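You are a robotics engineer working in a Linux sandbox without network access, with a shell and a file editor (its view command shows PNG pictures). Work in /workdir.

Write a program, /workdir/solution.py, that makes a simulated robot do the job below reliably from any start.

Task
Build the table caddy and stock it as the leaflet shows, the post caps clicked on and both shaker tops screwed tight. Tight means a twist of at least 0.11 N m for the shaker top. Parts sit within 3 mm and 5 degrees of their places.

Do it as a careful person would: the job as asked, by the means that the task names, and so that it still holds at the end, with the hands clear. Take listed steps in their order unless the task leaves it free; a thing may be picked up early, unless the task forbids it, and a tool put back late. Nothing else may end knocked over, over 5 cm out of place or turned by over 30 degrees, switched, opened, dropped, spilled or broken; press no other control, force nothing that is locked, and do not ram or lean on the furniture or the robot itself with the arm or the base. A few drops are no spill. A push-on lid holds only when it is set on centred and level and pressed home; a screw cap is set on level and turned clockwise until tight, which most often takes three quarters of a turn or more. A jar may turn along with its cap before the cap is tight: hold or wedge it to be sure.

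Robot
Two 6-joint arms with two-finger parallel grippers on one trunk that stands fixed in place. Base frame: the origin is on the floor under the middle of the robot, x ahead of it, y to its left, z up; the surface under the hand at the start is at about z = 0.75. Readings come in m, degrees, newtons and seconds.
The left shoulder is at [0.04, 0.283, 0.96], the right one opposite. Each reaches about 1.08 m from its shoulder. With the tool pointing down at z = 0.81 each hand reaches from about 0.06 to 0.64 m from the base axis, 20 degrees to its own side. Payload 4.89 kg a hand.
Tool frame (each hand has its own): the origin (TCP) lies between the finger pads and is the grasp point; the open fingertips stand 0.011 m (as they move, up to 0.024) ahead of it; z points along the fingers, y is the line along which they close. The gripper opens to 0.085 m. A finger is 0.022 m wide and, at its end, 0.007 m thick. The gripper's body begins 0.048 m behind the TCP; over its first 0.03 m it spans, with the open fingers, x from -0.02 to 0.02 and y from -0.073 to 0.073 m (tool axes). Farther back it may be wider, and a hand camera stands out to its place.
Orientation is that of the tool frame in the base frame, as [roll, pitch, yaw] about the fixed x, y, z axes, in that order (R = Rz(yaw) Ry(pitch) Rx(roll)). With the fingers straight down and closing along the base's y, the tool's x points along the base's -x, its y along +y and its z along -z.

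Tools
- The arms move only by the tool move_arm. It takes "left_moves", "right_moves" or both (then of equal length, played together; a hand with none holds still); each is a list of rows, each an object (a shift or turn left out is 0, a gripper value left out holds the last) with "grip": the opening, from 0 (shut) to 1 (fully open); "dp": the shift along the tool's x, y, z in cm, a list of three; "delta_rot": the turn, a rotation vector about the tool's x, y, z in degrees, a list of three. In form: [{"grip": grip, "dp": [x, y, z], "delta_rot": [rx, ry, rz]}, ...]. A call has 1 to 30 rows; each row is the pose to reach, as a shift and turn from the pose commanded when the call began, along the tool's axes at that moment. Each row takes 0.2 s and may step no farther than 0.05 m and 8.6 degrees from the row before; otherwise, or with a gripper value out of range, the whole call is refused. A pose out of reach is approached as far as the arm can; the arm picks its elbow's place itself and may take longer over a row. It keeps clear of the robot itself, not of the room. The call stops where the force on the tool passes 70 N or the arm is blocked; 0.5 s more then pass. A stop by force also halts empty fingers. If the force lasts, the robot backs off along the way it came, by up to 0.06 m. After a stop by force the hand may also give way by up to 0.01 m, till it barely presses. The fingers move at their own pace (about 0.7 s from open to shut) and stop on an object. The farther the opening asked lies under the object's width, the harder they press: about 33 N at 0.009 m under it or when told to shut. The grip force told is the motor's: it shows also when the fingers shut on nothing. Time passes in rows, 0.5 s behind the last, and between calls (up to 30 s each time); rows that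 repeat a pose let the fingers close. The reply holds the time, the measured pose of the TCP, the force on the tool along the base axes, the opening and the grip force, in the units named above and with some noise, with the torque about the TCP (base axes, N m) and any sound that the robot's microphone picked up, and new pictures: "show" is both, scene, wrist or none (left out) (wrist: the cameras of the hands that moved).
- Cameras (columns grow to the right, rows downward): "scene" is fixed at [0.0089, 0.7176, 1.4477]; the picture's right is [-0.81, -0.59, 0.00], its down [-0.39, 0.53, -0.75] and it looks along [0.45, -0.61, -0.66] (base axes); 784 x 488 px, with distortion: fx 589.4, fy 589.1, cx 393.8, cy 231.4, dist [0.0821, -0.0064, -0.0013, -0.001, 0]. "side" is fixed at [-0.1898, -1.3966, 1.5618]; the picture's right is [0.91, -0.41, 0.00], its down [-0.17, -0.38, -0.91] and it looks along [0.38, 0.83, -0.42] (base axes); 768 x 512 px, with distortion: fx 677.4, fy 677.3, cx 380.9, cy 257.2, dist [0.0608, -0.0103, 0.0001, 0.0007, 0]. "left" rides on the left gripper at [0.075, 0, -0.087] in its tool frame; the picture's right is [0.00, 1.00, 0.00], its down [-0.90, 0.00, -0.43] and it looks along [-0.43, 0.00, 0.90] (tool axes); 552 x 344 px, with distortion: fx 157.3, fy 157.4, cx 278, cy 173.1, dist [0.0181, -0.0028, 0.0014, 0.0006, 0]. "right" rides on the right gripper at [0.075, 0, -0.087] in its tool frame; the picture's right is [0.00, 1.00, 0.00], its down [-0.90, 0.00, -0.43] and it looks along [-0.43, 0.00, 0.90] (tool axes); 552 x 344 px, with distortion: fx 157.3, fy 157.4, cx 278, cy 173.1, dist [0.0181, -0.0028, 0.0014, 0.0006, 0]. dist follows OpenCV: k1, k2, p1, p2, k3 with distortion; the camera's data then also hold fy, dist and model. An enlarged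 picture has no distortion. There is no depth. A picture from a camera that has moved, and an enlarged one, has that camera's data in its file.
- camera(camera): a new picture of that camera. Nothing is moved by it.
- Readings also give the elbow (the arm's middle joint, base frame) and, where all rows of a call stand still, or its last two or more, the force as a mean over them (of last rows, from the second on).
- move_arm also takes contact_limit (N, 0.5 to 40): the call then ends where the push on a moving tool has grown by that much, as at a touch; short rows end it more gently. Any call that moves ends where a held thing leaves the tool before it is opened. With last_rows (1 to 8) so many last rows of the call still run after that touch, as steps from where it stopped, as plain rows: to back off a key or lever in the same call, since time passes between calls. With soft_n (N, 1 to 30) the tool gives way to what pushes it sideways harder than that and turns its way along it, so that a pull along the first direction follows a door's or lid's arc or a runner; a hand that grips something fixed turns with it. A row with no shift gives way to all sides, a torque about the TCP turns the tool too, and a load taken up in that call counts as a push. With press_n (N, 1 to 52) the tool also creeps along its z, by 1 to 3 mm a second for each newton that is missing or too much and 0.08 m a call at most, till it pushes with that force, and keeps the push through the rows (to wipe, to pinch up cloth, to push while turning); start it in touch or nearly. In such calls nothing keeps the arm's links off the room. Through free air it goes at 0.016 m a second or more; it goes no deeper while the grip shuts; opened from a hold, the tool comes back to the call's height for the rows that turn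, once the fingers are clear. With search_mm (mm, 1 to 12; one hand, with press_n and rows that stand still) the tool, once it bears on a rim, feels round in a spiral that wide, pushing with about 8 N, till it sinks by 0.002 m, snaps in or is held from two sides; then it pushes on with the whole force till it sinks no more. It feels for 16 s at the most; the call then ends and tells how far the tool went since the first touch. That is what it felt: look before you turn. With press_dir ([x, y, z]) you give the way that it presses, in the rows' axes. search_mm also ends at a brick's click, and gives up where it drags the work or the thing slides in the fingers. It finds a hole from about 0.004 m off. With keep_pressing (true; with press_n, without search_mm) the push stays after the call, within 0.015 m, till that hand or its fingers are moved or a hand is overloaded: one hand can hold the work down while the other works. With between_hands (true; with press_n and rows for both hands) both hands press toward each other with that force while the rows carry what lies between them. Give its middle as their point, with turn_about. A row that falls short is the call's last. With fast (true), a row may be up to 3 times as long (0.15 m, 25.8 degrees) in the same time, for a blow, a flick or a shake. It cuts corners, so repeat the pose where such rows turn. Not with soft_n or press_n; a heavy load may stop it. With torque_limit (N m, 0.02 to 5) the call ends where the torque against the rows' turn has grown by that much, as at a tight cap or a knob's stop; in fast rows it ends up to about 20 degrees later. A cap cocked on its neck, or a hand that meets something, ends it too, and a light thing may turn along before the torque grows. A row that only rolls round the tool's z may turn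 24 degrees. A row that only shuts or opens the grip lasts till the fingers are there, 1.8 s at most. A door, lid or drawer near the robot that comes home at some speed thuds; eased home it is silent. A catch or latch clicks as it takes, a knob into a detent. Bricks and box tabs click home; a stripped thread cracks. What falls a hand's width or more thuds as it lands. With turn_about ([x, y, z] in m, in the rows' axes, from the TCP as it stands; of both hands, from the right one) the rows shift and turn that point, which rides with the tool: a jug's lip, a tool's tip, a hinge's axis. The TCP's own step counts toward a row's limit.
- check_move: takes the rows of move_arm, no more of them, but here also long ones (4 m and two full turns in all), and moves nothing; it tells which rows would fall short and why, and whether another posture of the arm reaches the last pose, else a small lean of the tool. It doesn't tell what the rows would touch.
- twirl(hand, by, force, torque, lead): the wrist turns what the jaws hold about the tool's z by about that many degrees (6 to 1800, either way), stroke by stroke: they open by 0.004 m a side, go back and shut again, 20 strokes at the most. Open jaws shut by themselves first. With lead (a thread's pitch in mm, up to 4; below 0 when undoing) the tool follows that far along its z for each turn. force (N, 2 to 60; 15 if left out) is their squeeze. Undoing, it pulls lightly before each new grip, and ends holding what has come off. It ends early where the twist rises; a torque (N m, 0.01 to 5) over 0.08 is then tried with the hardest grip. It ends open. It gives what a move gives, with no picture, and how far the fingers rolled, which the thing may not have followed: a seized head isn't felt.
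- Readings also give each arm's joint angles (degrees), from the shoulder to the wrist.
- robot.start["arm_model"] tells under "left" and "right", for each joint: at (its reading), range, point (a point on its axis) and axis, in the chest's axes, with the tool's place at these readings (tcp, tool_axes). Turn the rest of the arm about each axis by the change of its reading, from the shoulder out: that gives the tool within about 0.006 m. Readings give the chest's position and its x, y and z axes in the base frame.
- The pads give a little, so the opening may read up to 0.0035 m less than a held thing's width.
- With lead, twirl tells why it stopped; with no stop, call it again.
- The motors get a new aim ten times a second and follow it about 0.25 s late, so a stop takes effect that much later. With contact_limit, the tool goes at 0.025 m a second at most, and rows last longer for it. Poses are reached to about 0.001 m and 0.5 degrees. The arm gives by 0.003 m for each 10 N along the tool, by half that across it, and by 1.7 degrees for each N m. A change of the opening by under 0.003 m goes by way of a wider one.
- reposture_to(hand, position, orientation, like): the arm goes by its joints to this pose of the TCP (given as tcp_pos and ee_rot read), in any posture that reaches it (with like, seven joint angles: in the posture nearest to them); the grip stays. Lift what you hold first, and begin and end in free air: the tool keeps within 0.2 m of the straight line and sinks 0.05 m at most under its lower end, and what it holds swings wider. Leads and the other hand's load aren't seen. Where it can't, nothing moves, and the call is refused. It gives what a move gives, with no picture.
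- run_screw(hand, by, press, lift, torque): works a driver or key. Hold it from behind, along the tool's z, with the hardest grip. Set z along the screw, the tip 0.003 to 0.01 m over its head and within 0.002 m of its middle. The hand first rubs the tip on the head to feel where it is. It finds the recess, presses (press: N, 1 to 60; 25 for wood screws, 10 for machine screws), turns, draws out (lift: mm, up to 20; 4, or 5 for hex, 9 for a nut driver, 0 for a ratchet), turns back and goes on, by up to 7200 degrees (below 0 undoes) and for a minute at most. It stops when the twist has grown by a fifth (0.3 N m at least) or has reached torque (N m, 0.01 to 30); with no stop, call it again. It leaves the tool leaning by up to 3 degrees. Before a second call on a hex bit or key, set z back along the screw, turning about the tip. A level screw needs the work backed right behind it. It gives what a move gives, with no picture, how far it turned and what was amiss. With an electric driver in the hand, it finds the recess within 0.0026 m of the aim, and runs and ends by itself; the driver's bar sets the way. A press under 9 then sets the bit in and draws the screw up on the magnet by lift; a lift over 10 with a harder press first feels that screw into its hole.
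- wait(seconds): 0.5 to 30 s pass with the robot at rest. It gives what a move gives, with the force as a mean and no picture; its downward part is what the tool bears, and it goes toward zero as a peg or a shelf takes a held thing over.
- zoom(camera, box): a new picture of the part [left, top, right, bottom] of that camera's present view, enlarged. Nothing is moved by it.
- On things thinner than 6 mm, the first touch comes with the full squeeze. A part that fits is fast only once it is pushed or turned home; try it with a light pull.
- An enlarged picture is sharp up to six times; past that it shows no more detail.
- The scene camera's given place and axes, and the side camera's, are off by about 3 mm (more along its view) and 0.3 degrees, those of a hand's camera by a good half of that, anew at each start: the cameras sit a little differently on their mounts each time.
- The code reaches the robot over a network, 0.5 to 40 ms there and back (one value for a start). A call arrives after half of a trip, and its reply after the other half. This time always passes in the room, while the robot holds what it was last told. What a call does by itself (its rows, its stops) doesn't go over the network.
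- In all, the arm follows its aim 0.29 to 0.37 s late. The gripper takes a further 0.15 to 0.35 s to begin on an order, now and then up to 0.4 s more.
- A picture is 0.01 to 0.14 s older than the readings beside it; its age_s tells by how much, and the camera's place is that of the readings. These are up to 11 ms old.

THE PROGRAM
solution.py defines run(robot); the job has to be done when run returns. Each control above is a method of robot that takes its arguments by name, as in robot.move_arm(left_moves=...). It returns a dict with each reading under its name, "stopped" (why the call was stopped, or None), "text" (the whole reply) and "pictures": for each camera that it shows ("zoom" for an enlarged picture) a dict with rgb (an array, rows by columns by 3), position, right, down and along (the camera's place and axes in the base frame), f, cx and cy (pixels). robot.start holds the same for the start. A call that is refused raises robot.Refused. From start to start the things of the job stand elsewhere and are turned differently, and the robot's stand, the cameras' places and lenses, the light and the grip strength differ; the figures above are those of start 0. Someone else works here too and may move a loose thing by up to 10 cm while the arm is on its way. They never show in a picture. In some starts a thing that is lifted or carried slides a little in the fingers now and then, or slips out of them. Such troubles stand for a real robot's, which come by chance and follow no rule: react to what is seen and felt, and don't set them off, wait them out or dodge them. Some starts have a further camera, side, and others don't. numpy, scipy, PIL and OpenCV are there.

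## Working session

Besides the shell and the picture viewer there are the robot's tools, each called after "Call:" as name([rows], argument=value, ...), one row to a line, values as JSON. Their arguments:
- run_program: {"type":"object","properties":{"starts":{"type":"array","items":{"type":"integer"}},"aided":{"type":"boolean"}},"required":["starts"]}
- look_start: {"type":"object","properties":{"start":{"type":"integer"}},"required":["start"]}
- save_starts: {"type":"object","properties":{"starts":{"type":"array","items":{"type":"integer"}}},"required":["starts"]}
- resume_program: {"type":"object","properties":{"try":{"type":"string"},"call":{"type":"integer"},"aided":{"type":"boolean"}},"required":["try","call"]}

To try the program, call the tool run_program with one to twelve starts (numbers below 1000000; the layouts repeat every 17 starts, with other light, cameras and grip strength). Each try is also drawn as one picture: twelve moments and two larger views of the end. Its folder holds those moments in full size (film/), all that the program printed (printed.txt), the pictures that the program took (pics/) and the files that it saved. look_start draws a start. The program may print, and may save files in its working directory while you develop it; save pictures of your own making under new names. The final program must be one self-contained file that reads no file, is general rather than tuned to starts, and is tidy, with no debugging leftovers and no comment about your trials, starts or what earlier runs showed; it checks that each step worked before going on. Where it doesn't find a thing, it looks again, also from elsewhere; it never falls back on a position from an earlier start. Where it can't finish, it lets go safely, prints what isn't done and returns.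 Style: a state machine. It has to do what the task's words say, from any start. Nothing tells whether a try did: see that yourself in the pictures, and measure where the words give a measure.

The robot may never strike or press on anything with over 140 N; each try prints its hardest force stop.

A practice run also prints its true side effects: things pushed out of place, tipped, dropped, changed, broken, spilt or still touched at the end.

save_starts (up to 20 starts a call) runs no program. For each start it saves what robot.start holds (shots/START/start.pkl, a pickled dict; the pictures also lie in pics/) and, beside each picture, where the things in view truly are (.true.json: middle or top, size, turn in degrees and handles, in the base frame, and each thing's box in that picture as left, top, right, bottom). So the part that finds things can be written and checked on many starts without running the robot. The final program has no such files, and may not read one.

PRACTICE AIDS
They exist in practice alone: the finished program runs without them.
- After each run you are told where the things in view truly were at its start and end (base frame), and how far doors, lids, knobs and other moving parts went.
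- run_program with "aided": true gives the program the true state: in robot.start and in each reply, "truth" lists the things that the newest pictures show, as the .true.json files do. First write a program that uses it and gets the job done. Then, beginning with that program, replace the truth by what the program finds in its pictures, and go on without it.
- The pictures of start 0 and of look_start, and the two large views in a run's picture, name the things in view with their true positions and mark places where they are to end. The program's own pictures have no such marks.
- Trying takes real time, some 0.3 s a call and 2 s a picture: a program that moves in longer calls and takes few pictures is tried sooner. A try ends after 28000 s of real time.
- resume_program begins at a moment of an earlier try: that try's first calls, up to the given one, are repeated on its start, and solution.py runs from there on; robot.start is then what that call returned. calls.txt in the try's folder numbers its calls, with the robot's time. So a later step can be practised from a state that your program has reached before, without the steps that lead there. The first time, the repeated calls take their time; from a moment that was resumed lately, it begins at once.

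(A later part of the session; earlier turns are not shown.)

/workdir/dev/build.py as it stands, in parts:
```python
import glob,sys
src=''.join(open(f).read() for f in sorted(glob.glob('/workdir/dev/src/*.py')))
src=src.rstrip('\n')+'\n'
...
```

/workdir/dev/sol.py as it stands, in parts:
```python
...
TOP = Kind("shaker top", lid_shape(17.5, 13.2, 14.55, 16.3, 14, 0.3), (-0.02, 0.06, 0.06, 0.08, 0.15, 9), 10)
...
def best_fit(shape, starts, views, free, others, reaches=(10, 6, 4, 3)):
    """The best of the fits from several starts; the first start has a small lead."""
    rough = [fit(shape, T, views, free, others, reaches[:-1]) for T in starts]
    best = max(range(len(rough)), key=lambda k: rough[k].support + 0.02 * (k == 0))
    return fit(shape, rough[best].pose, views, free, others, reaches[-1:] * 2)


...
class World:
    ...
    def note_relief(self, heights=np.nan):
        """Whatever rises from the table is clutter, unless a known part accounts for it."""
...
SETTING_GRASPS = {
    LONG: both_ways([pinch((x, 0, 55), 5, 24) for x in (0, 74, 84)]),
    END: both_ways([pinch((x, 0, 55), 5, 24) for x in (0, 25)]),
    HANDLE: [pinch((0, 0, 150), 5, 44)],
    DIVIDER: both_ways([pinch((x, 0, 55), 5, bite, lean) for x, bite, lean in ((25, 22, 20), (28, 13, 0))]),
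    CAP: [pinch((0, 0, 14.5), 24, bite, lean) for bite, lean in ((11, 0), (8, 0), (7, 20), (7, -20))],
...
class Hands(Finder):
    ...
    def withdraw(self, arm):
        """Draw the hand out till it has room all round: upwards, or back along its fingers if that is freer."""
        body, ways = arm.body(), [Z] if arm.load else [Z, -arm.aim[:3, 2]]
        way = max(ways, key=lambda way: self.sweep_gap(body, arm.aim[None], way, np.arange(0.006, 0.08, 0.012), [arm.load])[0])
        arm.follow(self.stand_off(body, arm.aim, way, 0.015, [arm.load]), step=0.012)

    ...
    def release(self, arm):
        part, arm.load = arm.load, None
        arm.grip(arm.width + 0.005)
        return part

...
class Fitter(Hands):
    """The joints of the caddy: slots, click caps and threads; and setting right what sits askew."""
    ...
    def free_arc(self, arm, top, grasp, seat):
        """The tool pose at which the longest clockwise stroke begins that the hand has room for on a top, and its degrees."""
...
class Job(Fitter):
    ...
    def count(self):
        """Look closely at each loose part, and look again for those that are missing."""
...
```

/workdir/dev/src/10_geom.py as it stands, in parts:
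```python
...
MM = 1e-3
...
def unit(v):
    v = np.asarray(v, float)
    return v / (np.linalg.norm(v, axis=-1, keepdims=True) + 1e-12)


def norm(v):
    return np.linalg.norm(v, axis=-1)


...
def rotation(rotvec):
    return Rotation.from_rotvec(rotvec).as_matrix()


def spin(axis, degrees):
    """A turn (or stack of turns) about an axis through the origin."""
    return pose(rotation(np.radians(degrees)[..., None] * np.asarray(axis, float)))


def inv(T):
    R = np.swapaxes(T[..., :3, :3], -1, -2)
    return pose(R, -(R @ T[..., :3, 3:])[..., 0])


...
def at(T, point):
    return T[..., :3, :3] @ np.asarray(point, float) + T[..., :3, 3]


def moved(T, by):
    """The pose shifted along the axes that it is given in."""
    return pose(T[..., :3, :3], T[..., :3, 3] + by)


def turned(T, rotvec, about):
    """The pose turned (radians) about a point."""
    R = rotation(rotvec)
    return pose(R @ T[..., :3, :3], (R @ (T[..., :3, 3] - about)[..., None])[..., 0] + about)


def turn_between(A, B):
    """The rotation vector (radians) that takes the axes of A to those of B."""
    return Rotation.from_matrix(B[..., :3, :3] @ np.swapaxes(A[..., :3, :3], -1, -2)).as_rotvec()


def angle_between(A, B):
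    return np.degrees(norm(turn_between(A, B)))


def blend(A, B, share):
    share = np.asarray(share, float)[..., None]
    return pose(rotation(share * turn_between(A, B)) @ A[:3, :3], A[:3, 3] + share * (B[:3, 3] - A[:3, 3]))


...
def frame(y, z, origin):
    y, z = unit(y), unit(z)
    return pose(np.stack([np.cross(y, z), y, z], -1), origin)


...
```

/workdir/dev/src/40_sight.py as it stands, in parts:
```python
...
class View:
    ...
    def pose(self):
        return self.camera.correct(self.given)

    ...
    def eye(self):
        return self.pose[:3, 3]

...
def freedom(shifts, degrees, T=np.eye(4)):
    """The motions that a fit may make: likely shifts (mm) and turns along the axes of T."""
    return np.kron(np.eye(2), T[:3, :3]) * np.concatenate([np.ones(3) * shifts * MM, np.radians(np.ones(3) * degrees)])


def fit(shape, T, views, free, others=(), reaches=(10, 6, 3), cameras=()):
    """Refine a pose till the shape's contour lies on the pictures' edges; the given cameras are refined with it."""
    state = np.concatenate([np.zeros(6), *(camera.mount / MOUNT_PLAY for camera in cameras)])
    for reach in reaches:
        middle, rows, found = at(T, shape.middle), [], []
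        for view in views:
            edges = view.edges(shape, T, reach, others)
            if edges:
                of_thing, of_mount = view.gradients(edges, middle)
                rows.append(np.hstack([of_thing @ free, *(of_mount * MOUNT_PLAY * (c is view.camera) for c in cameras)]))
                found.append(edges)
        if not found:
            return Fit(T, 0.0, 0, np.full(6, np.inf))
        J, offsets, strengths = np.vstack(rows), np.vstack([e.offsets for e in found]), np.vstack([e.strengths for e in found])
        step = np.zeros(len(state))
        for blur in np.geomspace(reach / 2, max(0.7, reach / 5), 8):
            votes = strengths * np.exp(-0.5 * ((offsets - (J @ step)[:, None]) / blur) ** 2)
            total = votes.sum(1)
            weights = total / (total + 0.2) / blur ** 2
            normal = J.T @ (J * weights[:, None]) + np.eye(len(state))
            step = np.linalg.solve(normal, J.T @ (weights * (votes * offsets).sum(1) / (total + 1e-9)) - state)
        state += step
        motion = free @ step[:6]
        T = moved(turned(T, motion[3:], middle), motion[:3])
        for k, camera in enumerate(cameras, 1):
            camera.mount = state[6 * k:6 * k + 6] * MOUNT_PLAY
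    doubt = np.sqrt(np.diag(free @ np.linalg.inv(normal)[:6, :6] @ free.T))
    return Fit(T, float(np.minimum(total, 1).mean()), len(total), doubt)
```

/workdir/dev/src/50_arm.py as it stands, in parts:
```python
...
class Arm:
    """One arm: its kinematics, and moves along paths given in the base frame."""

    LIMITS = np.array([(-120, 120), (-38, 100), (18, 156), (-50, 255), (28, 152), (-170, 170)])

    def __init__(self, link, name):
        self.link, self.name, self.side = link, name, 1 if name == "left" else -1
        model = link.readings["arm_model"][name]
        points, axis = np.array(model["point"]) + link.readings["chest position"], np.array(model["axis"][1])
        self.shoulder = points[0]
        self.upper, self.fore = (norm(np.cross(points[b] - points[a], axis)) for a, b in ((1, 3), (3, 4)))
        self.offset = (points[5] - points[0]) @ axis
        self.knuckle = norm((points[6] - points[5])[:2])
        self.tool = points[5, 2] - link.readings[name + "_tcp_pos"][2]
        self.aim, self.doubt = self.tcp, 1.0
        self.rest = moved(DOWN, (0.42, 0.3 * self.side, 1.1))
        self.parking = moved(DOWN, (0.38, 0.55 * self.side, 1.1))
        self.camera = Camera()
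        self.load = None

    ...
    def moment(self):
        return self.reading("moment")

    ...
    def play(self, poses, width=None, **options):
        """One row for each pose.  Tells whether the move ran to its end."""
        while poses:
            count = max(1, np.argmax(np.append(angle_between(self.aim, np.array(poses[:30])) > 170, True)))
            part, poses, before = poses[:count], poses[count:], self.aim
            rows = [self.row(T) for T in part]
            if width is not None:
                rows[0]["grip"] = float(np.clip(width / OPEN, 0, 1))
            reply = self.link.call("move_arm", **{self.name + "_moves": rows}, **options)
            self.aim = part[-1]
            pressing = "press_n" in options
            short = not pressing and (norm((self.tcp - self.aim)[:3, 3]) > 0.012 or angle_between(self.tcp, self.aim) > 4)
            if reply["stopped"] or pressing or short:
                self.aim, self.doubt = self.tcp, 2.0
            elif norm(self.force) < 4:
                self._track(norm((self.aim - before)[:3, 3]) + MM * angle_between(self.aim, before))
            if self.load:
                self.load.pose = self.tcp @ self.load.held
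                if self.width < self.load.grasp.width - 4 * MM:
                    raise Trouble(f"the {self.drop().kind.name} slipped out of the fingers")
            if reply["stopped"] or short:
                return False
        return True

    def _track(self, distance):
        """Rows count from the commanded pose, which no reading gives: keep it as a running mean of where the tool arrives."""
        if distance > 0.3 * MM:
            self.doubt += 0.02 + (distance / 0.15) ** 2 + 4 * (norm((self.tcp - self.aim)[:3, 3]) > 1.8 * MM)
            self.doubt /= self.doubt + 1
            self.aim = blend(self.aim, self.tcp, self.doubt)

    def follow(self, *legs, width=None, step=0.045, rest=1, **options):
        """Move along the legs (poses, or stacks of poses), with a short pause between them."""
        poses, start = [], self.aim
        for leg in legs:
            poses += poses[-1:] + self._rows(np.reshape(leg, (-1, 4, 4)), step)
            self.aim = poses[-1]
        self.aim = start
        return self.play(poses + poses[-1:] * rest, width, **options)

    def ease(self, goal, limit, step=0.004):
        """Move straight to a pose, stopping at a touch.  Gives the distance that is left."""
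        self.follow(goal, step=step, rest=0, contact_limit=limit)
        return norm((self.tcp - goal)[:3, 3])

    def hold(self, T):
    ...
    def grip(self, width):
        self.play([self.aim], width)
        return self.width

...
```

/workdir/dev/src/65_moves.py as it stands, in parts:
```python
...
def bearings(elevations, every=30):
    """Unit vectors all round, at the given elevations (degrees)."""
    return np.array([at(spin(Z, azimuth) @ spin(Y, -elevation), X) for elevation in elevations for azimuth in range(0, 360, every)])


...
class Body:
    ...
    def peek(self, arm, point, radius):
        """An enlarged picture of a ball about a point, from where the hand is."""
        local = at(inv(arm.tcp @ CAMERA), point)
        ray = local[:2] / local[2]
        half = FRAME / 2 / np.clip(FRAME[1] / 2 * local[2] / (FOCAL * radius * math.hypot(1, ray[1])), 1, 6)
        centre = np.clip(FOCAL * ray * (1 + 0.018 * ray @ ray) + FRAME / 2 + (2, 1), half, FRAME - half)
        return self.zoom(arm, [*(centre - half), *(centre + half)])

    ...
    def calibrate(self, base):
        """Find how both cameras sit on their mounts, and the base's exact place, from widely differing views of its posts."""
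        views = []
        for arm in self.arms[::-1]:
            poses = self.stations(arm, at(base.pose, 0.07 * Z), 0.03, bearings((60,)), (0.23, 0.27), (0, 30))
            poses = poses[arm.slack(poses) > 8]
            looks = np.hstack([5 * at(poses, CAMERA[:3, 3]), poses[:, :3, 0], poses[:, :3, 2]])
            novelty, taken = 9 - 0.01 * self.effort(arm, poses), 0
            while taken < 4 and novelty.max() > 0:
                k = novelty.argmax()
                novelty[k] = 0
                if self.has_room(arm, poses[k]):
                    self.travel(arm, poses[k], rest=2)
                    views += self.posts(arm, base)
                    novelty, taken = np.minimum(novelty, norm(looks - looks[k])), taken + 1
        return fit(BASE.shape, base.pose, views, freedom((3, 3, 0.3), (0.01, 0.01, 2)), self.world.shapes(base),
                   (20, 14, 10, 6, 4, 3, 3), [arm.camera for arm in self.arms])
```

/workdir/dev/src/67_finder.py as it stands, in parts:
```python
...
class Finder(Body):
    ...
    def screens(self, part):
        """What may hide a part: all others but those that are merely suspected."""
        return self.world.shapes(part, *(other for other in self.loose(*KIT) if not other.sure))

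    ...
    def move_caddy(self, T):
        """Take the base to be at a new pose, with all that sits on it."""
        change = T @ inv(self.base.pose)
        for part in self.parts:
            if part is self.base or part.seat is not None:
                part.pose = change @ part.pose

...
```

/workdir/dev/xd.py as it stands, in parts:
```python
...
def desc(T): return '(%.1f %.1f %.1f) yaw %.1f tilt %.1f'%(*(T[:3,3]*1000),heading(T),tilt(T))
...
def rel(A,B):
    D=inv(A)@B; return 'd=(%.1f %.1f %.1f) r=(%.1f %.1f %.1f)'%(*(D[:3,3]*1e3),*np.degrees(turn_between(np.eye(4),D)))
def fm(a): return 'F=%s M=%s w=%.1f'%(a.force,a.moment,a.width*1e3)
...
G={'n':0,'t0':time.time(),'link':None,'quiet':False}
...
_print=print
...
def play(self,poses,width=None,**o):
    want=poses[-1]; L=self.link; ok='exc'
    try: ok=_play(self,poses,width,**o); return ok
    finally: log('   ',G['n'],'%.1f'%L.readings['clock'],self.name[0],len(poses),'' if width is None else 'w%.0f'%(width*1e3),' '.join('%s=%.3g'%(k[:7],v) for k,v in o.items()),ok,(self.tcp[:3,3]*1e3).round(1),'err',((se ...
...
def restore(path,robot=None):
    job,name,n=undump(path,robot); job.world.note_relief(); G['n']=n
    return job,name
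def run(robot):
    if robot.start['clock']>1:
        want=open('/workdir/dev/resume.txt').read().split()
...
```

```bash
cd /workdir && python3 - <<'EOF'
import re
def sub(f,a,b,n=1):
    p='dev/src/'+f; s=open(p).read(); assert s.count(a)>=1,(f,a); open(p,'w').write(s.replace(a,b) if n==0 else s.replace(a,b,n))
sub('10_geom.py','''    y, z = unit(y), unit(z)
    return pose(np.stack([np.cross(y, z), y, z], -1), origin)''','''    x, z = unit(np.cross(y, z)), unit(z)
    return pose(np.stack([x, np.cross(z, x), z], -1), origin)''')
sub('10_geom.py','''    R = rotation(rotvec)
    return pose(R @ T[..., :3, :3], (R @ (T[..., :3, 3] - about)[..., None])[..., 0] + about)''','''    R = rotation(rotvec)
    return pose(R @ T[..., :3, :3], (R @ (T[..., :3, 3] - about)[..., None])[..., 0] + about)


def trued(T):
    """The pose without the rounding errors that its axes have gathered."""
    return frame(T[:3, 1], T[:3, 2], T[:3, 3])''')
sub('40_sight.py','''        T = moved(turned(T, motion[3:], middle), motion[:3])''','''        T = trued(moved(turned(T, motion[3:], middle), motion[:3]))''')
sub('67_finder.py','''        change = T @ inv(self.base.pose)
        for part in self.parts:
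            if part is self.base or part.seat is not None:
                part.pose = change @ part.pose''','''        change, self.base.pose = T @ inv(self.base.pose), T
        for part in self.parts:
            if part.seat is not None:
                part.pose = change @ part.pose''')
sub('50_arm.py','''    LIMITS = np.array([(-120, 120), (-38, 100), (18, 156), (-50, 255), (28, 152), (-170, 170)])
''','''    LIMITS = np.array([(-120, 120), (-38, 100), (18, 156), (-50, 255), (28, 152), (-170, 170)])
    SCATTER = np.diag([1.0 * MM] * 3 + [0.0026] * 3) ** 2
''')
sub('50_arm.py','self.aim, self.doubt = self.tcp, 1.0','self.aim, self.doubt = self.tcp, 0.1 * self.SCATTER')
sub('50_arm.py','''            self.aim = part[-1]
            pressing = "press_n" in options
            short = not pressing and (norm((self.tcp - self.aim)[:3, 3]) > 0.012 or angle_between(self.tcp, self.aim) > 4)
            if reply["stopped"] or pressing or short:
                self.aim, self.doubt = self.tcp, 2.0
            elif norm(self.force) < 4:
                self._track(norm((self.aim - before)[:3, 3]) + MM * angle_between(self.aim, before))
''','''            self.aim = trued(part[-1])
            pressing = "press_n" in options
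            short = not pressing and (norm((self.tcp - self.aim)[:3, 3]) > 0.012 or angle_between(self.tcp, self.aim) > 4)
            if reply["stopped"] or pressing or short:
                self.aim, self.doubt = self.tcp, self.SCATTER
            elif norm((self.aim - before)[:3, 3]) > 0.015 and norm(self.force) < 4:
                self._track((self.aim - before)[:3, 3])
''')
s=open('dev/src/50_arm.py').read()
a=s.index('    def _track('); b=s.index('    def follow(')
s=s[:a]+'''    def _track(self, way):
        """Rows count from the commanded pose, which no reading gives: a Kalman filter follows it by where the tool arrives."""
        carry = np.eye(6)
        carry[:3, 3:] = np.cross(way, np.eye(3))
        doubt = carry @ self.doubt @ carry.T + 0.01 * self.SCATTER
        gain = doubt @ np.linalg.inv(doubt + self.SCATTER)
        error = gain @ np.r_[(self.tcp - self.aim)[:3, 3], turn_between(self.aim, self.tcp)]
        self.aim, self.doubt = moved(turned(self.aim, error[3:], self.aim[:3, 3]), error[:3]), doubt - gain @ doubt

'''+s[b:]
s=s.replace('''        """Move straight to a pose, stopping at a touch.  Gives the distance that is left."""
        self.follow(goal, step=step, rest=0, contact_limit=limit)
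        return norm((self.tcp - goal)[:3, 3])
''','''        """Move straight to a pose, stopping at a touch.  Gives the distance by which that fell short."""
        return 0.0 if self.follow(goal, step=step, rest=0, contact_limit=limit) else norm((self.tcp - goal)[:3, 3])

    def creep(self, goal):
        """Come down the last millimetres to a pose, aiming off because the joints stick.  Gives the aim's offset, as a pose."""
        offset = np.eye(4)
        for above in (moved(goal, left * MM * Z) for left in (2.2, 1.1, 0)):
            self.play([above @ offset])
            offset = offset @ blend(np.eye(4), inv(self.tcp) @ above, 0.45)
        return offset
''')
open('dev/src/50_arm.py','w').write(s)
sub('65_moves.py','''0.03, bearings((60,)), (0.23, 0.27), (0, 30))''','''0.03, bearings((60,)), (0.23, 0.27, 0.45), (0, 30))''')
sub('65_moves.py','while taken < 4 and','while taken < 5 and')
EOF
cat > dev/x17.py <<'EOF'
def potyaw(job,arm,pot):
    nominal=job.base.pose@pot.seat
    view=job.peek(arm,at(pot.pose,.06*Z),.04)
    starts=[nominal@spin(Z,t) for t in range(0,-37,-9)]
    r=best_fit(pot.kind.shape,starts,[view],freedom((1,1,.3),(.01,.01,5)),job.screens(pot),(8,5,3))
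    return 'pot %s sup %.2f n %d'%(rel(nominal,r.pose),r.support,r.count)
def screw(self,arm,pot,seat):
    top,grasp=arm.load,SETTING_GRASPS[TOP][0]
    start,degrees=self.free_arc(arm,top,grasp,seat)
    total=0; N=22
    _print('deg',degrees,potyaw(self,arm,pot))
    for k in range(9):
        A=arm.aim
        if total>400:
            arm.play([A]*6,press_n=N); _print(' pressed',desc(arm.tcp),fm(arm)); 
            for j in range(int(degrees//15)):
                A=arm.aim
                ok=arm.play([A@spin(Z,y) for y in (3,6,9,12,15,15,15,15)],press_n=N); total+=15
                _print('  ',total,ok,desc(arm.tcp),fm(arm),potyaw(self,arm,pot) if j%2 or arm.moment[2]>.08 else '')
                if arm.moment[2]>.2: 
                    arm.follow(moved(arm.tcp,3*MM*Z)); _print('after',fm(arm),potyaw(self,arm,pot)); self.release(arm); self.withdraw(arm); raise SystemExit
        else:
            ok=arm.play([A@spin(Z,y) for y in np.linspace(0,degrees,17)],press_n=5); total+=degrees
            _print(total,ok,desc(arm.tcp),fm(arm),potyaw(self,arm,pot))
        arm.grip(grasp.width+.007)
        arm.play([blend(arm.aim,start,share) for share in np.linspace(0,1,2+int(degrees/7.5))[1:]]+[start])
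        arm.grip(0); top.grasp=grasp
    raise SystemExit
Fitter.screw_tight=screw
_run=run
def run(robot):
    try: _run(robot)
    except SystemExit: pass
EOF
python3 - <<'EOF'
p='/workdir/dev/xd.py'; s=open(p).read()
s=s.replace("job.world.note_relief(); G['n']=n","job.world.note_relief(); G['n']=n\n    for a in job.arms:\n        if np.ndim(a.doubt)==0: a.doubt=Arm.SCATTER\n    for p in job.parts: p.pose=trued(p.pose)")
open(p,'w').write(s)
EOF
echo 034:668:choose > dev/resume.txt; python3 dev/build.py xd x17; ls runs/034_start0/ck | grep 0668; sed -n 666,669p runs/034_start0/calls.txt
```

```text
2047 lines
0668_choose_1077.6.pkl
0668_take_1077.6.pkl
666 1077.6 s move_arm
667 1077.6 s zoom
668 1077.6 s zoom
669 1083.5 s move_arm
```

Call:
resume_program(try="034_start0", call=668, aided=true)

```text
start 0: the program ran to its end; ended at 1212 s after 67 calls; force stops 0; side effects: none; picture: runs/036_start0/film.png
truly, at the start (base frame, m): caddy base middle [0.48, 0.125, 0.791], turned -90.0 degrees; handle board middle [0.438, 0.48, 0.833], turned -5.0 degrees; long board middle [0.435, 0.44, 0.785], turned -5.0 degrees; end board middle [0.36, 0.359, 0.785], turned -5.0 degrees; cross divider middle [0.357, 0.316, 0.785], turned -5.0 degrees; long board middle [0.431, 0.397, 0.785], turned -5.0 degrees; end board middle [0.496, 0.349, 0.785], turned -5.0 degrees; cross divider middle [0.492, 0.306, 0.785], turned -5.0 degrees; salt pot middle [0.353, 0.069, 0.789], turned 111.0 degrees; pepper pot middle [0.343, 0.198, 0.789], turned 100.0 degrees; chilli pot middle [0.312, -0.217, 0.797], turned -173.0 degrees; toothpick pot middle [0.319, -0.377, 0.79], turned 61.0 degrees; sugar sachet carton middle [0.428, -0.081, 0.792], turned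 -16.0 degrees; cream napkin wad middle [0.525, -0.095, 0.81], turned -90.0 degrees; post cap middle [0.582, -0.079, 0.757], turned 101.0 degrees; post cap middle [0.427, -0.363, 0.757], turned -73.0 degrees
truly, at the end (base frame, m): caddy base middle [0.481, 0.127, 0.791], turned -90.0 degrees; handle board middle [0.482, 0.126, 0.843], turned -90.0 degrees; long board middle [0.426, 0.127, 0.795], turned -90.0 degrees; end board middle [0.481, 0.012, 0.795], turned 0.0 degrees; cross divider middle [0.481, 0.068, 0.796], turned 0.0 degrees; long board middle [0.536, 0.127, 0.795], turned -90.0 degrees; end board middle [0.481, 0.24, 0.795], turned 0.0 degrees; cross divider middle [0.482, 0.184, 0.795], turned 7.0 degrees; salt pot middle [0.451, 0.206, 0.807], turned -169.0 degrees; pepper pot middle [0.455, 0.042, 0.807], turned 0.0 degrees; chilli pot middle [0.507, 0.213, 0.807], turned 180.0 degrees; toothpick pot middle [0.507, 0.043, 0.808], turned 90.0 degrees; sugar sachet carton middle [0.428, -0.081, 0.792], turned -16.0 degrees; cream napkin wad middle [0.525, -0.095, 0.81], turned -90.0 degrees; post cap middle [0.426, 0.241, 0.831], turned -169.0 degrees; post cap middle [0.535, 0.241, 0.831], turned 91.0 degrees
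resume /workdir/runs/034_start0/ck/0668_choose_1077.6.pkl
deg 60.0 pot d=(-1.1 -1.1 -0.7) r=(0.0 -0.0 -0.1) sup 0.40 n 43
60.0 True (455.2 212.2 868.3) yaw -59.7 tilt 179.1 F=[ 1.8 -0.1  4.5] M=[-0.08 -0.08  0.05] w=33.6 pot d=(-0.2 0.7 -0.0) r=(0.0 -0.0 -0.6) sup 0.63 n 29
120.0 True (455.4 212.9 860.2) yaw -59.9 tilt 179.6 F=[0.9 1.4 5. ] M=[ 0.04 -0.25  0.04] w=33.8 pot d=(-0.4 1.5 -0.0) r=(-0.0 0.0 -6.7) sup 0.76 n 7
180.0 True (454.9 212.3 861.0) yaw -59.5 tilt 179.6 F=[-1.1  0.3  3.3] M=[ 0.13 -0.02  0.  ] w=34.1 pot d=(0.2 0.6 -0.0) r=(0.0 -0.0 -9.3) sup 0.74 n 8
240.0 True (455.9 211.3 860.6) yaw -59.6 tilt 179.6 F=[ 0.7 -0.6  5. ] M=[-0.07  0.06  0.04] w=34.0 pot d=(1.4 0.3 -0.1) r=(-0.0 0.0 -8.3) sup 0.73 n 8
300.0 True (455.8 212.1 861.4) yaw -59.9 tilt 179.8 F=[-0.5 -0.2  4.8] M=[-0.14  0.16  0.01] w=33.9 pot d=(-0.1 1.3 -0.0) r=(-0.0 0.0 -11.7) sup 0.87 n 7
360.0 True (455.7 212.3 861.8) yaw -59.7 tilt 179.9 F=[-0.1  0.1  5.7] M=[-0.1   0.1   0.01] w=34.0 pot d=(1.2 1.2 -0.1) r=(0.0 -0.0 -11.2) sup 0.68 n 10
420.0 True (455.2 212.1 861.0) yaw -59.6 tilt 179.6 F=[-0.7  1.1  5. ] M=[-0.13  0.12  0.04] w=33.6 pot d=(-0.3 0.7 0.0) r=(0.0 -0.0 -20.0) sup 0.59 n 9
 pressed (455.5 211.9 860.8) yaw 0.5 tilt 179.6 F=[-2.8 -4.3 22.3] M=[-0.13  0.06  0.04] w=33.4
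   435.0 True (455.6 212.1 860.6) yaw -14.6 tilt 179.6 F=[-0.7 -2.6 21.6] M=[-0.08  0.01 -0.01] w=33.4 
   450.0 True (455.9 212.2 860.3) yaw -29.3 tilt 179.9 F=[-2.7 -1.  20.9] M=[-0.05  0.03 -0.01] w=33.4 pot d=(-0.8 0.8 -0.6) r=(-0.0 0.0 -14.5) sup 0.49 n 25
   465.0 True (456.0 212.5 859.7) yaw -44.3 tilt 179.8 F=[-2.7 -1.3 23.9] M=[-0.09  0.1   0.01] w=33.4 
   480.0 True (456.1 212.6 859.3) yaw -59.4 tilt 179.6 F=[-2.7 -0.5 21.7] M=[-0.07  0.06 -0.02] w=33.4 pot d=(1.5 -0.4 -0.1) r=(-0.0 0.0 -26.1) sup 0.55 n 9
 pressed (455.0 211.6 856.9) yaw 0.2 tilt 179.9 F=[-1.7 -2.2 20.5] M=[-0.11  0.04 -0.02] w=34.9
   495.0 True (455.8 212.3 856.9) yaw -14.3 tilt 179.9 F=[ 1.5 -0.4 20.9] M=[-0.11 -0.02  0.22] w=34.9 pot d=(-0.2 -1.5 0.1) r=(-0.0 0.0 -30.5) sup 0.19 n 83
after F=[ 2.2  1.4 16.3] M=[-0.03 -0.06  0.14] w=34.9 pot d=(-0.3 -1.7 -0.1) r=(-0.0 0.0 -30.2) sup 0.20 n 83
```

```bash
cd /workdir; wc -l dev/src/*.py; cat dev/src/50_arm.py dev/src/65_moves.py
```

```text
   124 dev/src/10_geom.py
   142 dev/src/20_shape.py
   139 dev/src/30_parts.py
   186 dev/src/40_sight.py
   182 dev/src/45_find.py
   229 dev/src/50_arm.py
   132 dev/src/60_world.py
   139 dev/src/65_moves.py
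   182 dev/src/67_finder.py
    62 dev/src/70_grasp.py
   174 dev/src/75_hands.py
   153 dev/src/80_fitter.py
   203 dev/src/90_job.py
  2047 total

# ---------------------------------------------------------------------- arms

OPEN = 0.085
LIMB = 0.065


def fingertip(width):
    """How far the fingertips stand ahead of the TCP at this opening."""
    return np.sqrt(0.0575 ** 2 - (0.037 - (0.0854 - width) / 2) ** 2) - 0.033


@functools.cache
def finger_shape(opening):
    """The two fingers at an opening in whole millimetres."""
    shape, inner, tip = Shape(), opening / 2, fingertip(opening * MM) / MM
    for side in (-1, 1):
        for half, thick, near, far in [(11, 7.5, 0, 5), (11, 10.5, 5, 7.5), (11, 13.5, 7.5, 37), (14, 18, 37, 40.5), (15.5, 34, 40.5, 58)]:
            shape.block((-half, side * inner, tip - near), (half, side * (inner + thick), tip - far))
        shape.block((-19.5, side * (inner - 3), tip - 44), (19.5, side * (inner + 14), -50))
        shape.block((-11.5, side * inner, tip - 58), (11.5, side * min(inner + 44, 73), -55))
    return shape.finish()


def palm_shape():
    """The gripper's body, with the camera and its bracket."""
    shape = Shape(8)
    for low, high in [((-20, -50, -48), (20, 50, -100)), ((-11.5, -73, -55), (11.5, 73, -95)), ((-57, -17, -85), (-31, 17, -125)),
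                      ((62, -15, -85), (98, 15, -118)), ((30, -10, -100), (80, 10, -150))]:
        shape.block(low, high)
    shape.cylinder(39, -230, -88)
    return shape.finish()


PALM = palm_shape()


def hand(width):
    """The hand at an opening, as (shape, pose in the tool frame) pairs."""
    return [(finger_shape(int(round(width / MM))), np.eye(4)), (PALM, np.eye(4))]


class Arm:
    """One arm: its kinematics, and moves along paths given in the base frame."""

    LIMITS = np.array([(-120, 120), (-38, 100), (18, 156), (-50, 255), (28, 152), (-170, 170)])
    SCATTER = np.diag([1.0 * MM] * 3 + [0.0026] * 3) ** 2

    def __init__(self, link, name):
        self.link, self.name, self.side = link, name, 1 if name == "left" else -1
        model = link.readings["arm_model"][name]
        points, axis = np.array(model["point"]) + link.readings["chest position"], np.array(model["axis"][1])
        self.shoulder = points[0]
        self.upper, self.fore = (norm(np.cross(points[b] - points[a], axis)) for a, b in ((1, 3), (3, 4)))
        self.offset = (points[5] - points[0]) @ axis
        self.knuckle = norm((points[6] - points[5])[:2])
        self.tool = points[5, 2] - link.readings[name + "_tcp_pos"][2]
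        self.aim, self.doubt = self.tcp, 0.1 * self.SCATTER
        self.rest = moved(DOWN, (0.42, 0.3 * self.side, 1.1))
        self.parking = moved(DOWN, (0.38, 0.55 * self.side, 1.1))
        self.camera = Camera()
        self.load = None

    def reading(self, what):
        return np.array(self.link.readings[f"{self.name}_{what}"], float)

    @property
    def tcp(self):
        return pose(Rotation.from_euler("xyz", self.reading("ee_rot"), degrees=True).as_matrix(), self.reading("tcp_pos"))

    @property
    def width(self):
        return float(self.reading("gripper_width"))

    @property
    def force(self):
        return self.reading("contact_force")

    @property
    def moment(self):
        return self.reading("moment")

    @property
    def parked(self):
        return norm((self.aim - self.parking)[:3, 3]) < 0.02

    def posture(self, T):
        """Joint angles (degrees) for tool poses, and the bends of the arm from shoulder to wrist."""
        z = T[..., :3, 2]
        wrist = T[..., :3, 3] - self.tool * z
        out = wrist - self.shoulder
        swivel = np.arctan2(out[..., 1], out[..., 0]) - np.arcsin(np.clip(self.offset / norm(out[..., :2]), -1, 1))
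        ahead = np.stack([np.cos(swivel), np.sin(swivel), 0 * swivel], -1)
        across = np.cross(Z, ahead)
        link = unit(np.cross(z, across))
        r, h = np.sum((out - self.knuckle * link) * ahead, -1), (out - self.knuckle * link)[..., 2]
        bend = np.arccos(np.clip((r * r + h * h - self.upper ** 2 - self.fore ** 2) / (2 * self.upper * self.fore), -1, 1))
        lean = np.arctan2(r, h) - np.arctan2(self.fore * np.sin(bend), self.upper + self.fore * np.cos(bend))
        pitch = lean + bend + np.arctan2(link[..., 2], np.sum(link * ahead, -1))
        splay = math.pi / 2 + self.side * np.arcsin(np.clip(np.sum(z * across, -1), -1, 1))
        back = -T[..., :3, 0]
        roll = self.side * np.arctan2(-np.sum(np.cross(link, back) * z, -1), np.sum(link * back, -1))
        elbow = self.shoulder + self.upper * (np.sin(lean)[..., None] * ahead + np.cos(lean)[..., None] * Z)
        inner = wrist - self.knuckle * link
        aside = self.offset * across
        chain = np.stack([self.shoulder + aside, elbow + aside, elbow, inner - aside, inner, wrist], -2)
        return np.degrees(np.stack([-self.side * swivel, lean, bend, pitch, splay, roll], -1)), chain

    def slack(self, T):
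        """Degrees to the nearest joint limit; below 0 where a pose is out of reach or near the trunk."""
        joints, chain = self.posture(T)
        slack = np.minimum(joints - self.LIMITS[:, 0], self.LIMITS[:, 1] - joints).min(-1)
        wrist = chain[..., 4:, :]
        return np.where(np.all(wrist[..., 0] > np.where(wrist[..., 2] < 1.1, 0.165, 0.11), -1), slack, -1)

    def limbs(self, T):
        """The centres of spheres of radius LIMB that cover the arm from shoulder to wrist."""
        chain, marks = self.posture(T)[1], np.r_[np.linspace(0, 1, 7), 1.5, np.linspace(2, 3, 7), 3.5, 4, 4.5, 5]
        first = np.minimum(marks.astype(int), 4)
        return chain[..., first, :] + (marks - first)[:, None] * (chain[..., first + 1, :] - chain[..., first, :])

    def body(self, width=None):
        """The hand and what it holds, as (shape, pose in the tool frame) pairs."""
        return hand(self.width if width is None else width) + ([(self.load.kind.shape, self.load.held)] if self.load else [])

    def arc(self, A, B):
        """Poses along the straight line from A to B, turning the way that the wrist allows."""
        ends = self.posture(np.stack([A, B]))[0][:, 5]
        tip = swing(A[:3, 2], B[:3, 2])
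        count = 1 + int(max(norm(B[:3, 3] - A[:3, 3]) / 0.015, abs(ends[1] - ends[0]) / 4, norm(tip) / 0.05))
        share = np.arange(1, count + 1)[:, None] / count
        path = pose(rotation(share * tip) @ A[:3, :3], A[:3, 3] + share * (B[:3, 3] - A[:3, 3]))
        roll = ends[0] + share[:, 0] * (ends[1] - ends[0])
        return path @ spin(Z, self.side * (self.posture(path)[0][:, 5] - roll))

    def _rows(self, path, step):
        """The poses of a path, respaced to rows of at most step metres and 8 degrees."""
        path = np.concatenate([[self.aim], path])
        cost = np.maximum(norm(np.diff(path[:, :3, 3], axis=0)) / step, angle_between(path[:-1], path[1:]) / 8)
        marks = np.concatenate([[0], np.cumsum(cost + 1e-9)])
        places = np.interp(np.linspace(0, marks[-1], 1 + math.ceil(marks[-1]))[1:], marks, np.arange(len(path)))
        starts = np.minimum(places.astype(int), len(path) - 2)
        return [blend(path[k], path[k + 1], place - k) for k, place in zip(starts, places)]

    def row(self, T):
        local = inv(self.aim) @ T
        return {"dp": list(local[:3, 3] * 100), "delta_rot": list(np.degrees(turn_between(np.eye(4), local)))}

    def play(self, poses, width=None, **options):
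        """One row for each pose.  Tells whether the move ran to its end."""
        while poses:
            count = max(1, np.argmax(np.append(angle_between(self.aim, np.array(poses[:30])) > 170, True)))
            part, poses, before = poses[:count], poses[count:], self.aim
            rows = [self.row(T) for T in part]
            if width is not None:
                rows[0]["grip"] = float(np.clip(width / OPEN, 0, 1))
            reply = self.link.call("move_arm", **{self.name + "_moves": rows}, **options)
            self.aim = trued(part[-1])
            pressing = "press_n" in options
            short = not pressing and (norm((self.tcp - self.aim)[:3, 3]) > 0.012 or angle_between(self.tcp, self.aim) > 4)
            if reply["stopped"] or pressing or short:
                self.aim, self.doubt = self.tcp, self.SCATTER
            elif norm((self.aim - before)[:3, 3]) > 0.015 and norm(self.force) < 4:
                self._track((self.aim - before)[:3, 3])
            if self.load:
                self.load.pose = self.tcp @ self.load.held
                if self.width < self.load.grasp.width - 4 * MM:
                    raise Trouble(f"the {self.drop().kind.name} slipped out of the fingers")
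            if reply["stopped"] or short:
                return False
        return True

    def _track(self, way):
        """Rows count from the commanded pose, which no reading gives: a Kalman filter follows it by where the tool arrives."""
        carry = np.eye(6)
        carry[:3, 3:] = np.cross(way, np.eye(3))
        doubt = carry @ self.doubt @ carry.T + 0.01 * self.SCATTER
        gain = doubt @ np.linalg.inv(doubt + self.SCATTER)
        error = gain @ np.r_[(self.tcp - self.aim)[:3, 3], turn_between(self.aim, self.tcp)]
        self.aim, self.doubt = moved(turned(self.aim, error[3:], self.aim[:3, 3]), error[:3]), doubt - gain @ doubt

    def follow(self, *legs, width=None, step=0.045, rest=1, **options):
        """Move along the legs (poses, or stacks of poses), with a short pause between them."""
        poses, start = [], self.aim
        for leg in legs:
            poses += poses[-1:] + self._rows(np.reshape(leg, (-1, 4, 4)), step)
            self.aim = poses[-1]
        self.aim = start
        return self.play(poses + poses[-1:] * rest, width, **options)

    def ease(self, goal, limit, step=0.004):
        """Move straight to a pose, stopping at a touch.  Gives the distance by which that fell short."""
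        return 0.0 if self.follow(goal, step=step, rest=0, contact_limit=limit) else norm((self.tcp - goal)[:3, 3])

    def creep(self, goal):
        """Come down the last millimetres to a pose, aiming off because the joints stick.  Gives the aim's offset, as a pose."""
        offset = np.eye(4)
        for above in (moved(goal, left * MM * Z) for left in (2.2, 1.1, 0)):
            self.play([above @ offset])
            offset = offset @ blend(np.eye(4), inv(self.tcp) @ above, 0.45)
        return offset

    def hold(self, T):
        """Stand still at a pose, long enough for a steady reading of force and moment."""
        self.play([T] * 3)

    def grip(self, width):
        self.play([self.aim], width)
        return self.width

    def drop(self):
        """Note that the hand no longer holds its load."""
        part, self.load = self.load, None
        part.sure = False
        return part


class Link:
    """The calls to the robot, with the newest readings and what was heard."""

    def __init__(self, robot):
        self.robot, self.readings, self.heard = robot, dict(robot.start), []

    def call(self, name, **arguments):
        reply = getattr(self.robot, name)(**arguments)
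        self.readings.update(reply)
        self.heard += [line for line in reply["text"].splitlines() if line.startswith("heard")]
        return reply



# ------------------------------------------------------------ moving and looking

def bearings(elevations, every=30):
    """Unit vectors all round, at the given elevations (degrees)."""
    return np.array([at(spin(Z, azimuth) @ spin(Y, -elevation), X) for elevation in elevations for azimuth in range(0, 360, every)])


OVERHEAD, ASLANT = bearings((78, 64)), bearings((55, 42), 15)


class Body:
    """The robot's two arms and cameras, moved with regard to the model of the table."""

    def __init__(self, robot):
        self.link = Link(robot)
        self.arms = self.left, self.right = Arm(self.link, "left"), Arm(self.link, "right")
        self.world = World(self.arms)

    def handiest(self, point):
        """The two arms, first the one on the side of the point."""
        return self.arms if point[1] > 0.03 else self.arms[::-1]

    def travel(self, arm, goal, width=None, rest=1):
        """Take the arm to a pose through free air; the other arm makes way if it must."""
        legs, other = self.world.route(arm, goal, width), self.world.other(arm)
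        if legs is None and not other.load:
            self.park(other)
            legs = self.world.route(arm, goal, width)
        if legs is None:
            raise Trouble(f"the {arm.name} arm found no way")
        if not arm.follow(*legs, width=width, rest=rest):
            raise Trouble(f"the {arm.name} arm was stopped on its way")

    def park(self, arm):
        if not arm.parked:
            legs = self.world.route(arm, arm.parking)
            if legs is None or not arm.follow(*legs, rest=0):
                raise Trouble(f"the {arm.name} arm cannot get out of the way")

    def zoom(self, arm, box):
        picture = self.link.call("zoom", camera=arm.name, box=[float(edge) for edge in box])["pictures"]["zoom"]
        other = self.world.other(arm)
        screens = [(hand(arm.width)[0][0], arm.tcp), *((shape, other.tcp @ T) for shape, T in hand(other.width))]
        return View(picture, arm.camera, arm.tcp, screens)

    def peek(self, arm, point, radius):
        """An enlarged picture of a ball about a point, from where the hand is."""
        local = at(inv(arm.tcp @ CAMERA), point)
        ray = local[:2] / local[2]
        half = FRAME / 2 / np.clip(FRAME[1] / 2 * local[2] / (FOCAL * radius * math.hypot(1, ray[1])), 1, 6)
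        centre = np.clip(FOCAL * ray * (1 + 0.018 * ray @ ray) + FRAME / 2 + (2, 1), half, FRAME - half)
        return self.zoom(arm, [*(centre - half), *(centre + half)])

    def stations(self, arm, point, radius, directions, distances, leans=(0, 25)):
        """Reachable tool poses from which the camera has the ball about a point in the free part of its picture."""
        directions, distances = np.asarray(directions), np.asarray(distances, float)
        eyes = (point + distances[:, None, None] * directions).reshape(-1, 1, 1, 3)
        tips = unit(np.cross(-Z, point - eyes)) * np.radians(leans)[:, None, None]
        R = rotation(tips.reshape(-1, 3)).reshape(len(eyes), -1, 1, 3, 3) @ (spin(Z, np.arange(0, 360, 15)) @ DOWN)[:, :3, :3]
        sight = ((point - eyes)[..., None, :] @ R)[..., 0, :]
        ahead, aside = (np.degrees(np.arctan2(sight[..., k], sight[..., 2])) for k in (0, 1))
        spread = np.degrees(np.arctan(radius / sight[..., 2]))
        poses = pose(R, eyes - R @ CAMERA[:3, 3])[(np.abs(ahead + 3) < np.maximum(24 - spread, 6)) & (np.abs(aside) < 60 - spread)]
        return poses[arm.slack(poses) > 4]

    def effort(self, arm, poses):
        """About how many rows it takes to get to each pose."""
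        roll = np.abs(arm.posture(poses)[0][..., 5] - arm.posture(arm.aim)[0][5])
        lean = np.degrees(norm(swing(arm.aim[:3, 2], poses[..., :3, 2])))
        return np.maximum(norm(poses[..., :3, 3] - arm.aim[:3, 3]) / 0.045, (roll + lean) / 8) + 40 / np.clip(arm.slack(poses), 2, 20)

    def has_room(self, arm, T, margin=0.029):
        """Whether the arm can stand at a pose.  The other arm makes way if it is free, and needs room to go down if not."""
        other, body = self.world.other(arm), arm.body()
        theirs = [other.aim, moved(other.aim, -0.1 * Z)] if other.load else [other.parking]
        return (self.world.gap(body, T[None], [a.load for a in self.arms])[0] > margin
                and all(self.world.elbow_room(arm, body, T[None], there)[0] > margin for there in theirs))

    def in_sight(self, eye, points, ignore=()):
        """The share of the points that nothing hides from the eye."""
        rays = points[:, None] + np.linspace(0.12, 1, 25)[:, None] * (eye - points)[:, None]
        hidden = self.world.room_at(rays).min(1) < 0
        for shape, T in self.world.shapes(*ignore):
            if norm(at(T, shape.middle) - rays).min() < shape.reach + 0.01:
                hidden |= shape.hides(at(inv(T), eye), apply(inv(T), points))
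        for arm in self.arms:
            if norm(at(arm.aim, CAMERA[:3, 3]) - eye) > 0.01 and arm.load:
                for shape, T in hand(arm.width):
                    hidden |= shape.hides(at(inv(arm.aim @ T), eye), apply(inv(arm.aim @ T), points))
        return 1 - hidden.mean()

    def go_to_see(self, points, radius, directions, distances, ignore=()):
        """Bring a free hand's camera to the handiest place from which the points are in plain sight.  Gives its arm, if any."""
        middle, found = (points.min(0) + points.max(0)) / 2, []
        for arm in self.handiest(middle):
            if arm.load or max((entry[0] for entry in found), default=0) > 0.7:
                continue
            poses, tried = self.stations(arm, middle, radius, directions, distances), []
            for T in poses[np.argsort(self.effort(arm, poses) + 0.1 * (180 - tilt(poses)))][:400]:
                eye = at(T, CAMERA[:3, 3])
                if all(norm(eye - other) > MM for other in tried) and self.has_room(arm, T):
                    tried.append(eye)
                    found.append((self.in_sight(eye, points, ignore), arm, T))
                    if found[-1][0] > 0.9 or len(tried) > 20:
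                        break
        for _, arm, T in sorted(found, key=lambda entry: -entry[0])[:4]:
            try:
                self.travel(arm, T, rest=2)
                return arm
            except Trouble:
                pass
        return None

    def posts(self, arm, base):
        """Close pictures of those posts of the base that the camera has in its field."""
        points = apply(base.pose, np.array([(a * POST[0], b * POST[1], 60) for a, b in CORNERS]) * MM)
        local = apply(inv(arm.tcp @ CAMERA), points)
        inside = np.all(np.abs(local[:, :2]) * FOCAL < local[:, 2:] * (FRAME / 2 - 10), 1)
        return [self.peek(arm, point, 0.03) for point in points[inside]]

    def calibrate(self, base):
        """Find how both cameras sit on their mounts, and the base's exact place, from widely differing views of its posts."""
        views = []
        for arm in self.arms[::-1]:
            poses = self.stations(arm, at(base.pose, 0.07 * Z), 0.03, bearings((60,)), (0.23, 0.27, 0.45), (0, 30))
            poses = poses[arm.slack(poses) > 8]
            looks = np.hstack([5 * at(poses, CAMERA[:3, 3]), poses[:, :3, 0], poses[:, :3, 2]])
            novelty, taken = 9 - 0.01 * self.effort(arm, poses), 0
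            while taken < 5 and novelty.max() > 0:
                k = novelty.argmax()
                novelty[k] = 0
                if self.has_room(arm, poses[k]):
                    self.travel(arm, poses[k], rest=2)
                    views += self.posts(arm, base)
                    novelty, taken = np.minimum(novelty, norm(looks - looks[k])), taken + 1
        return fit(BASE.shape, base.pose, views, freedom((3, 3, 0.3), (0.01, 0.01, 2)), self.world.shapes(base),
                   (20, 14, 10, 6, 4, 3, 3), [arm.camera for arm in self.arms])
```

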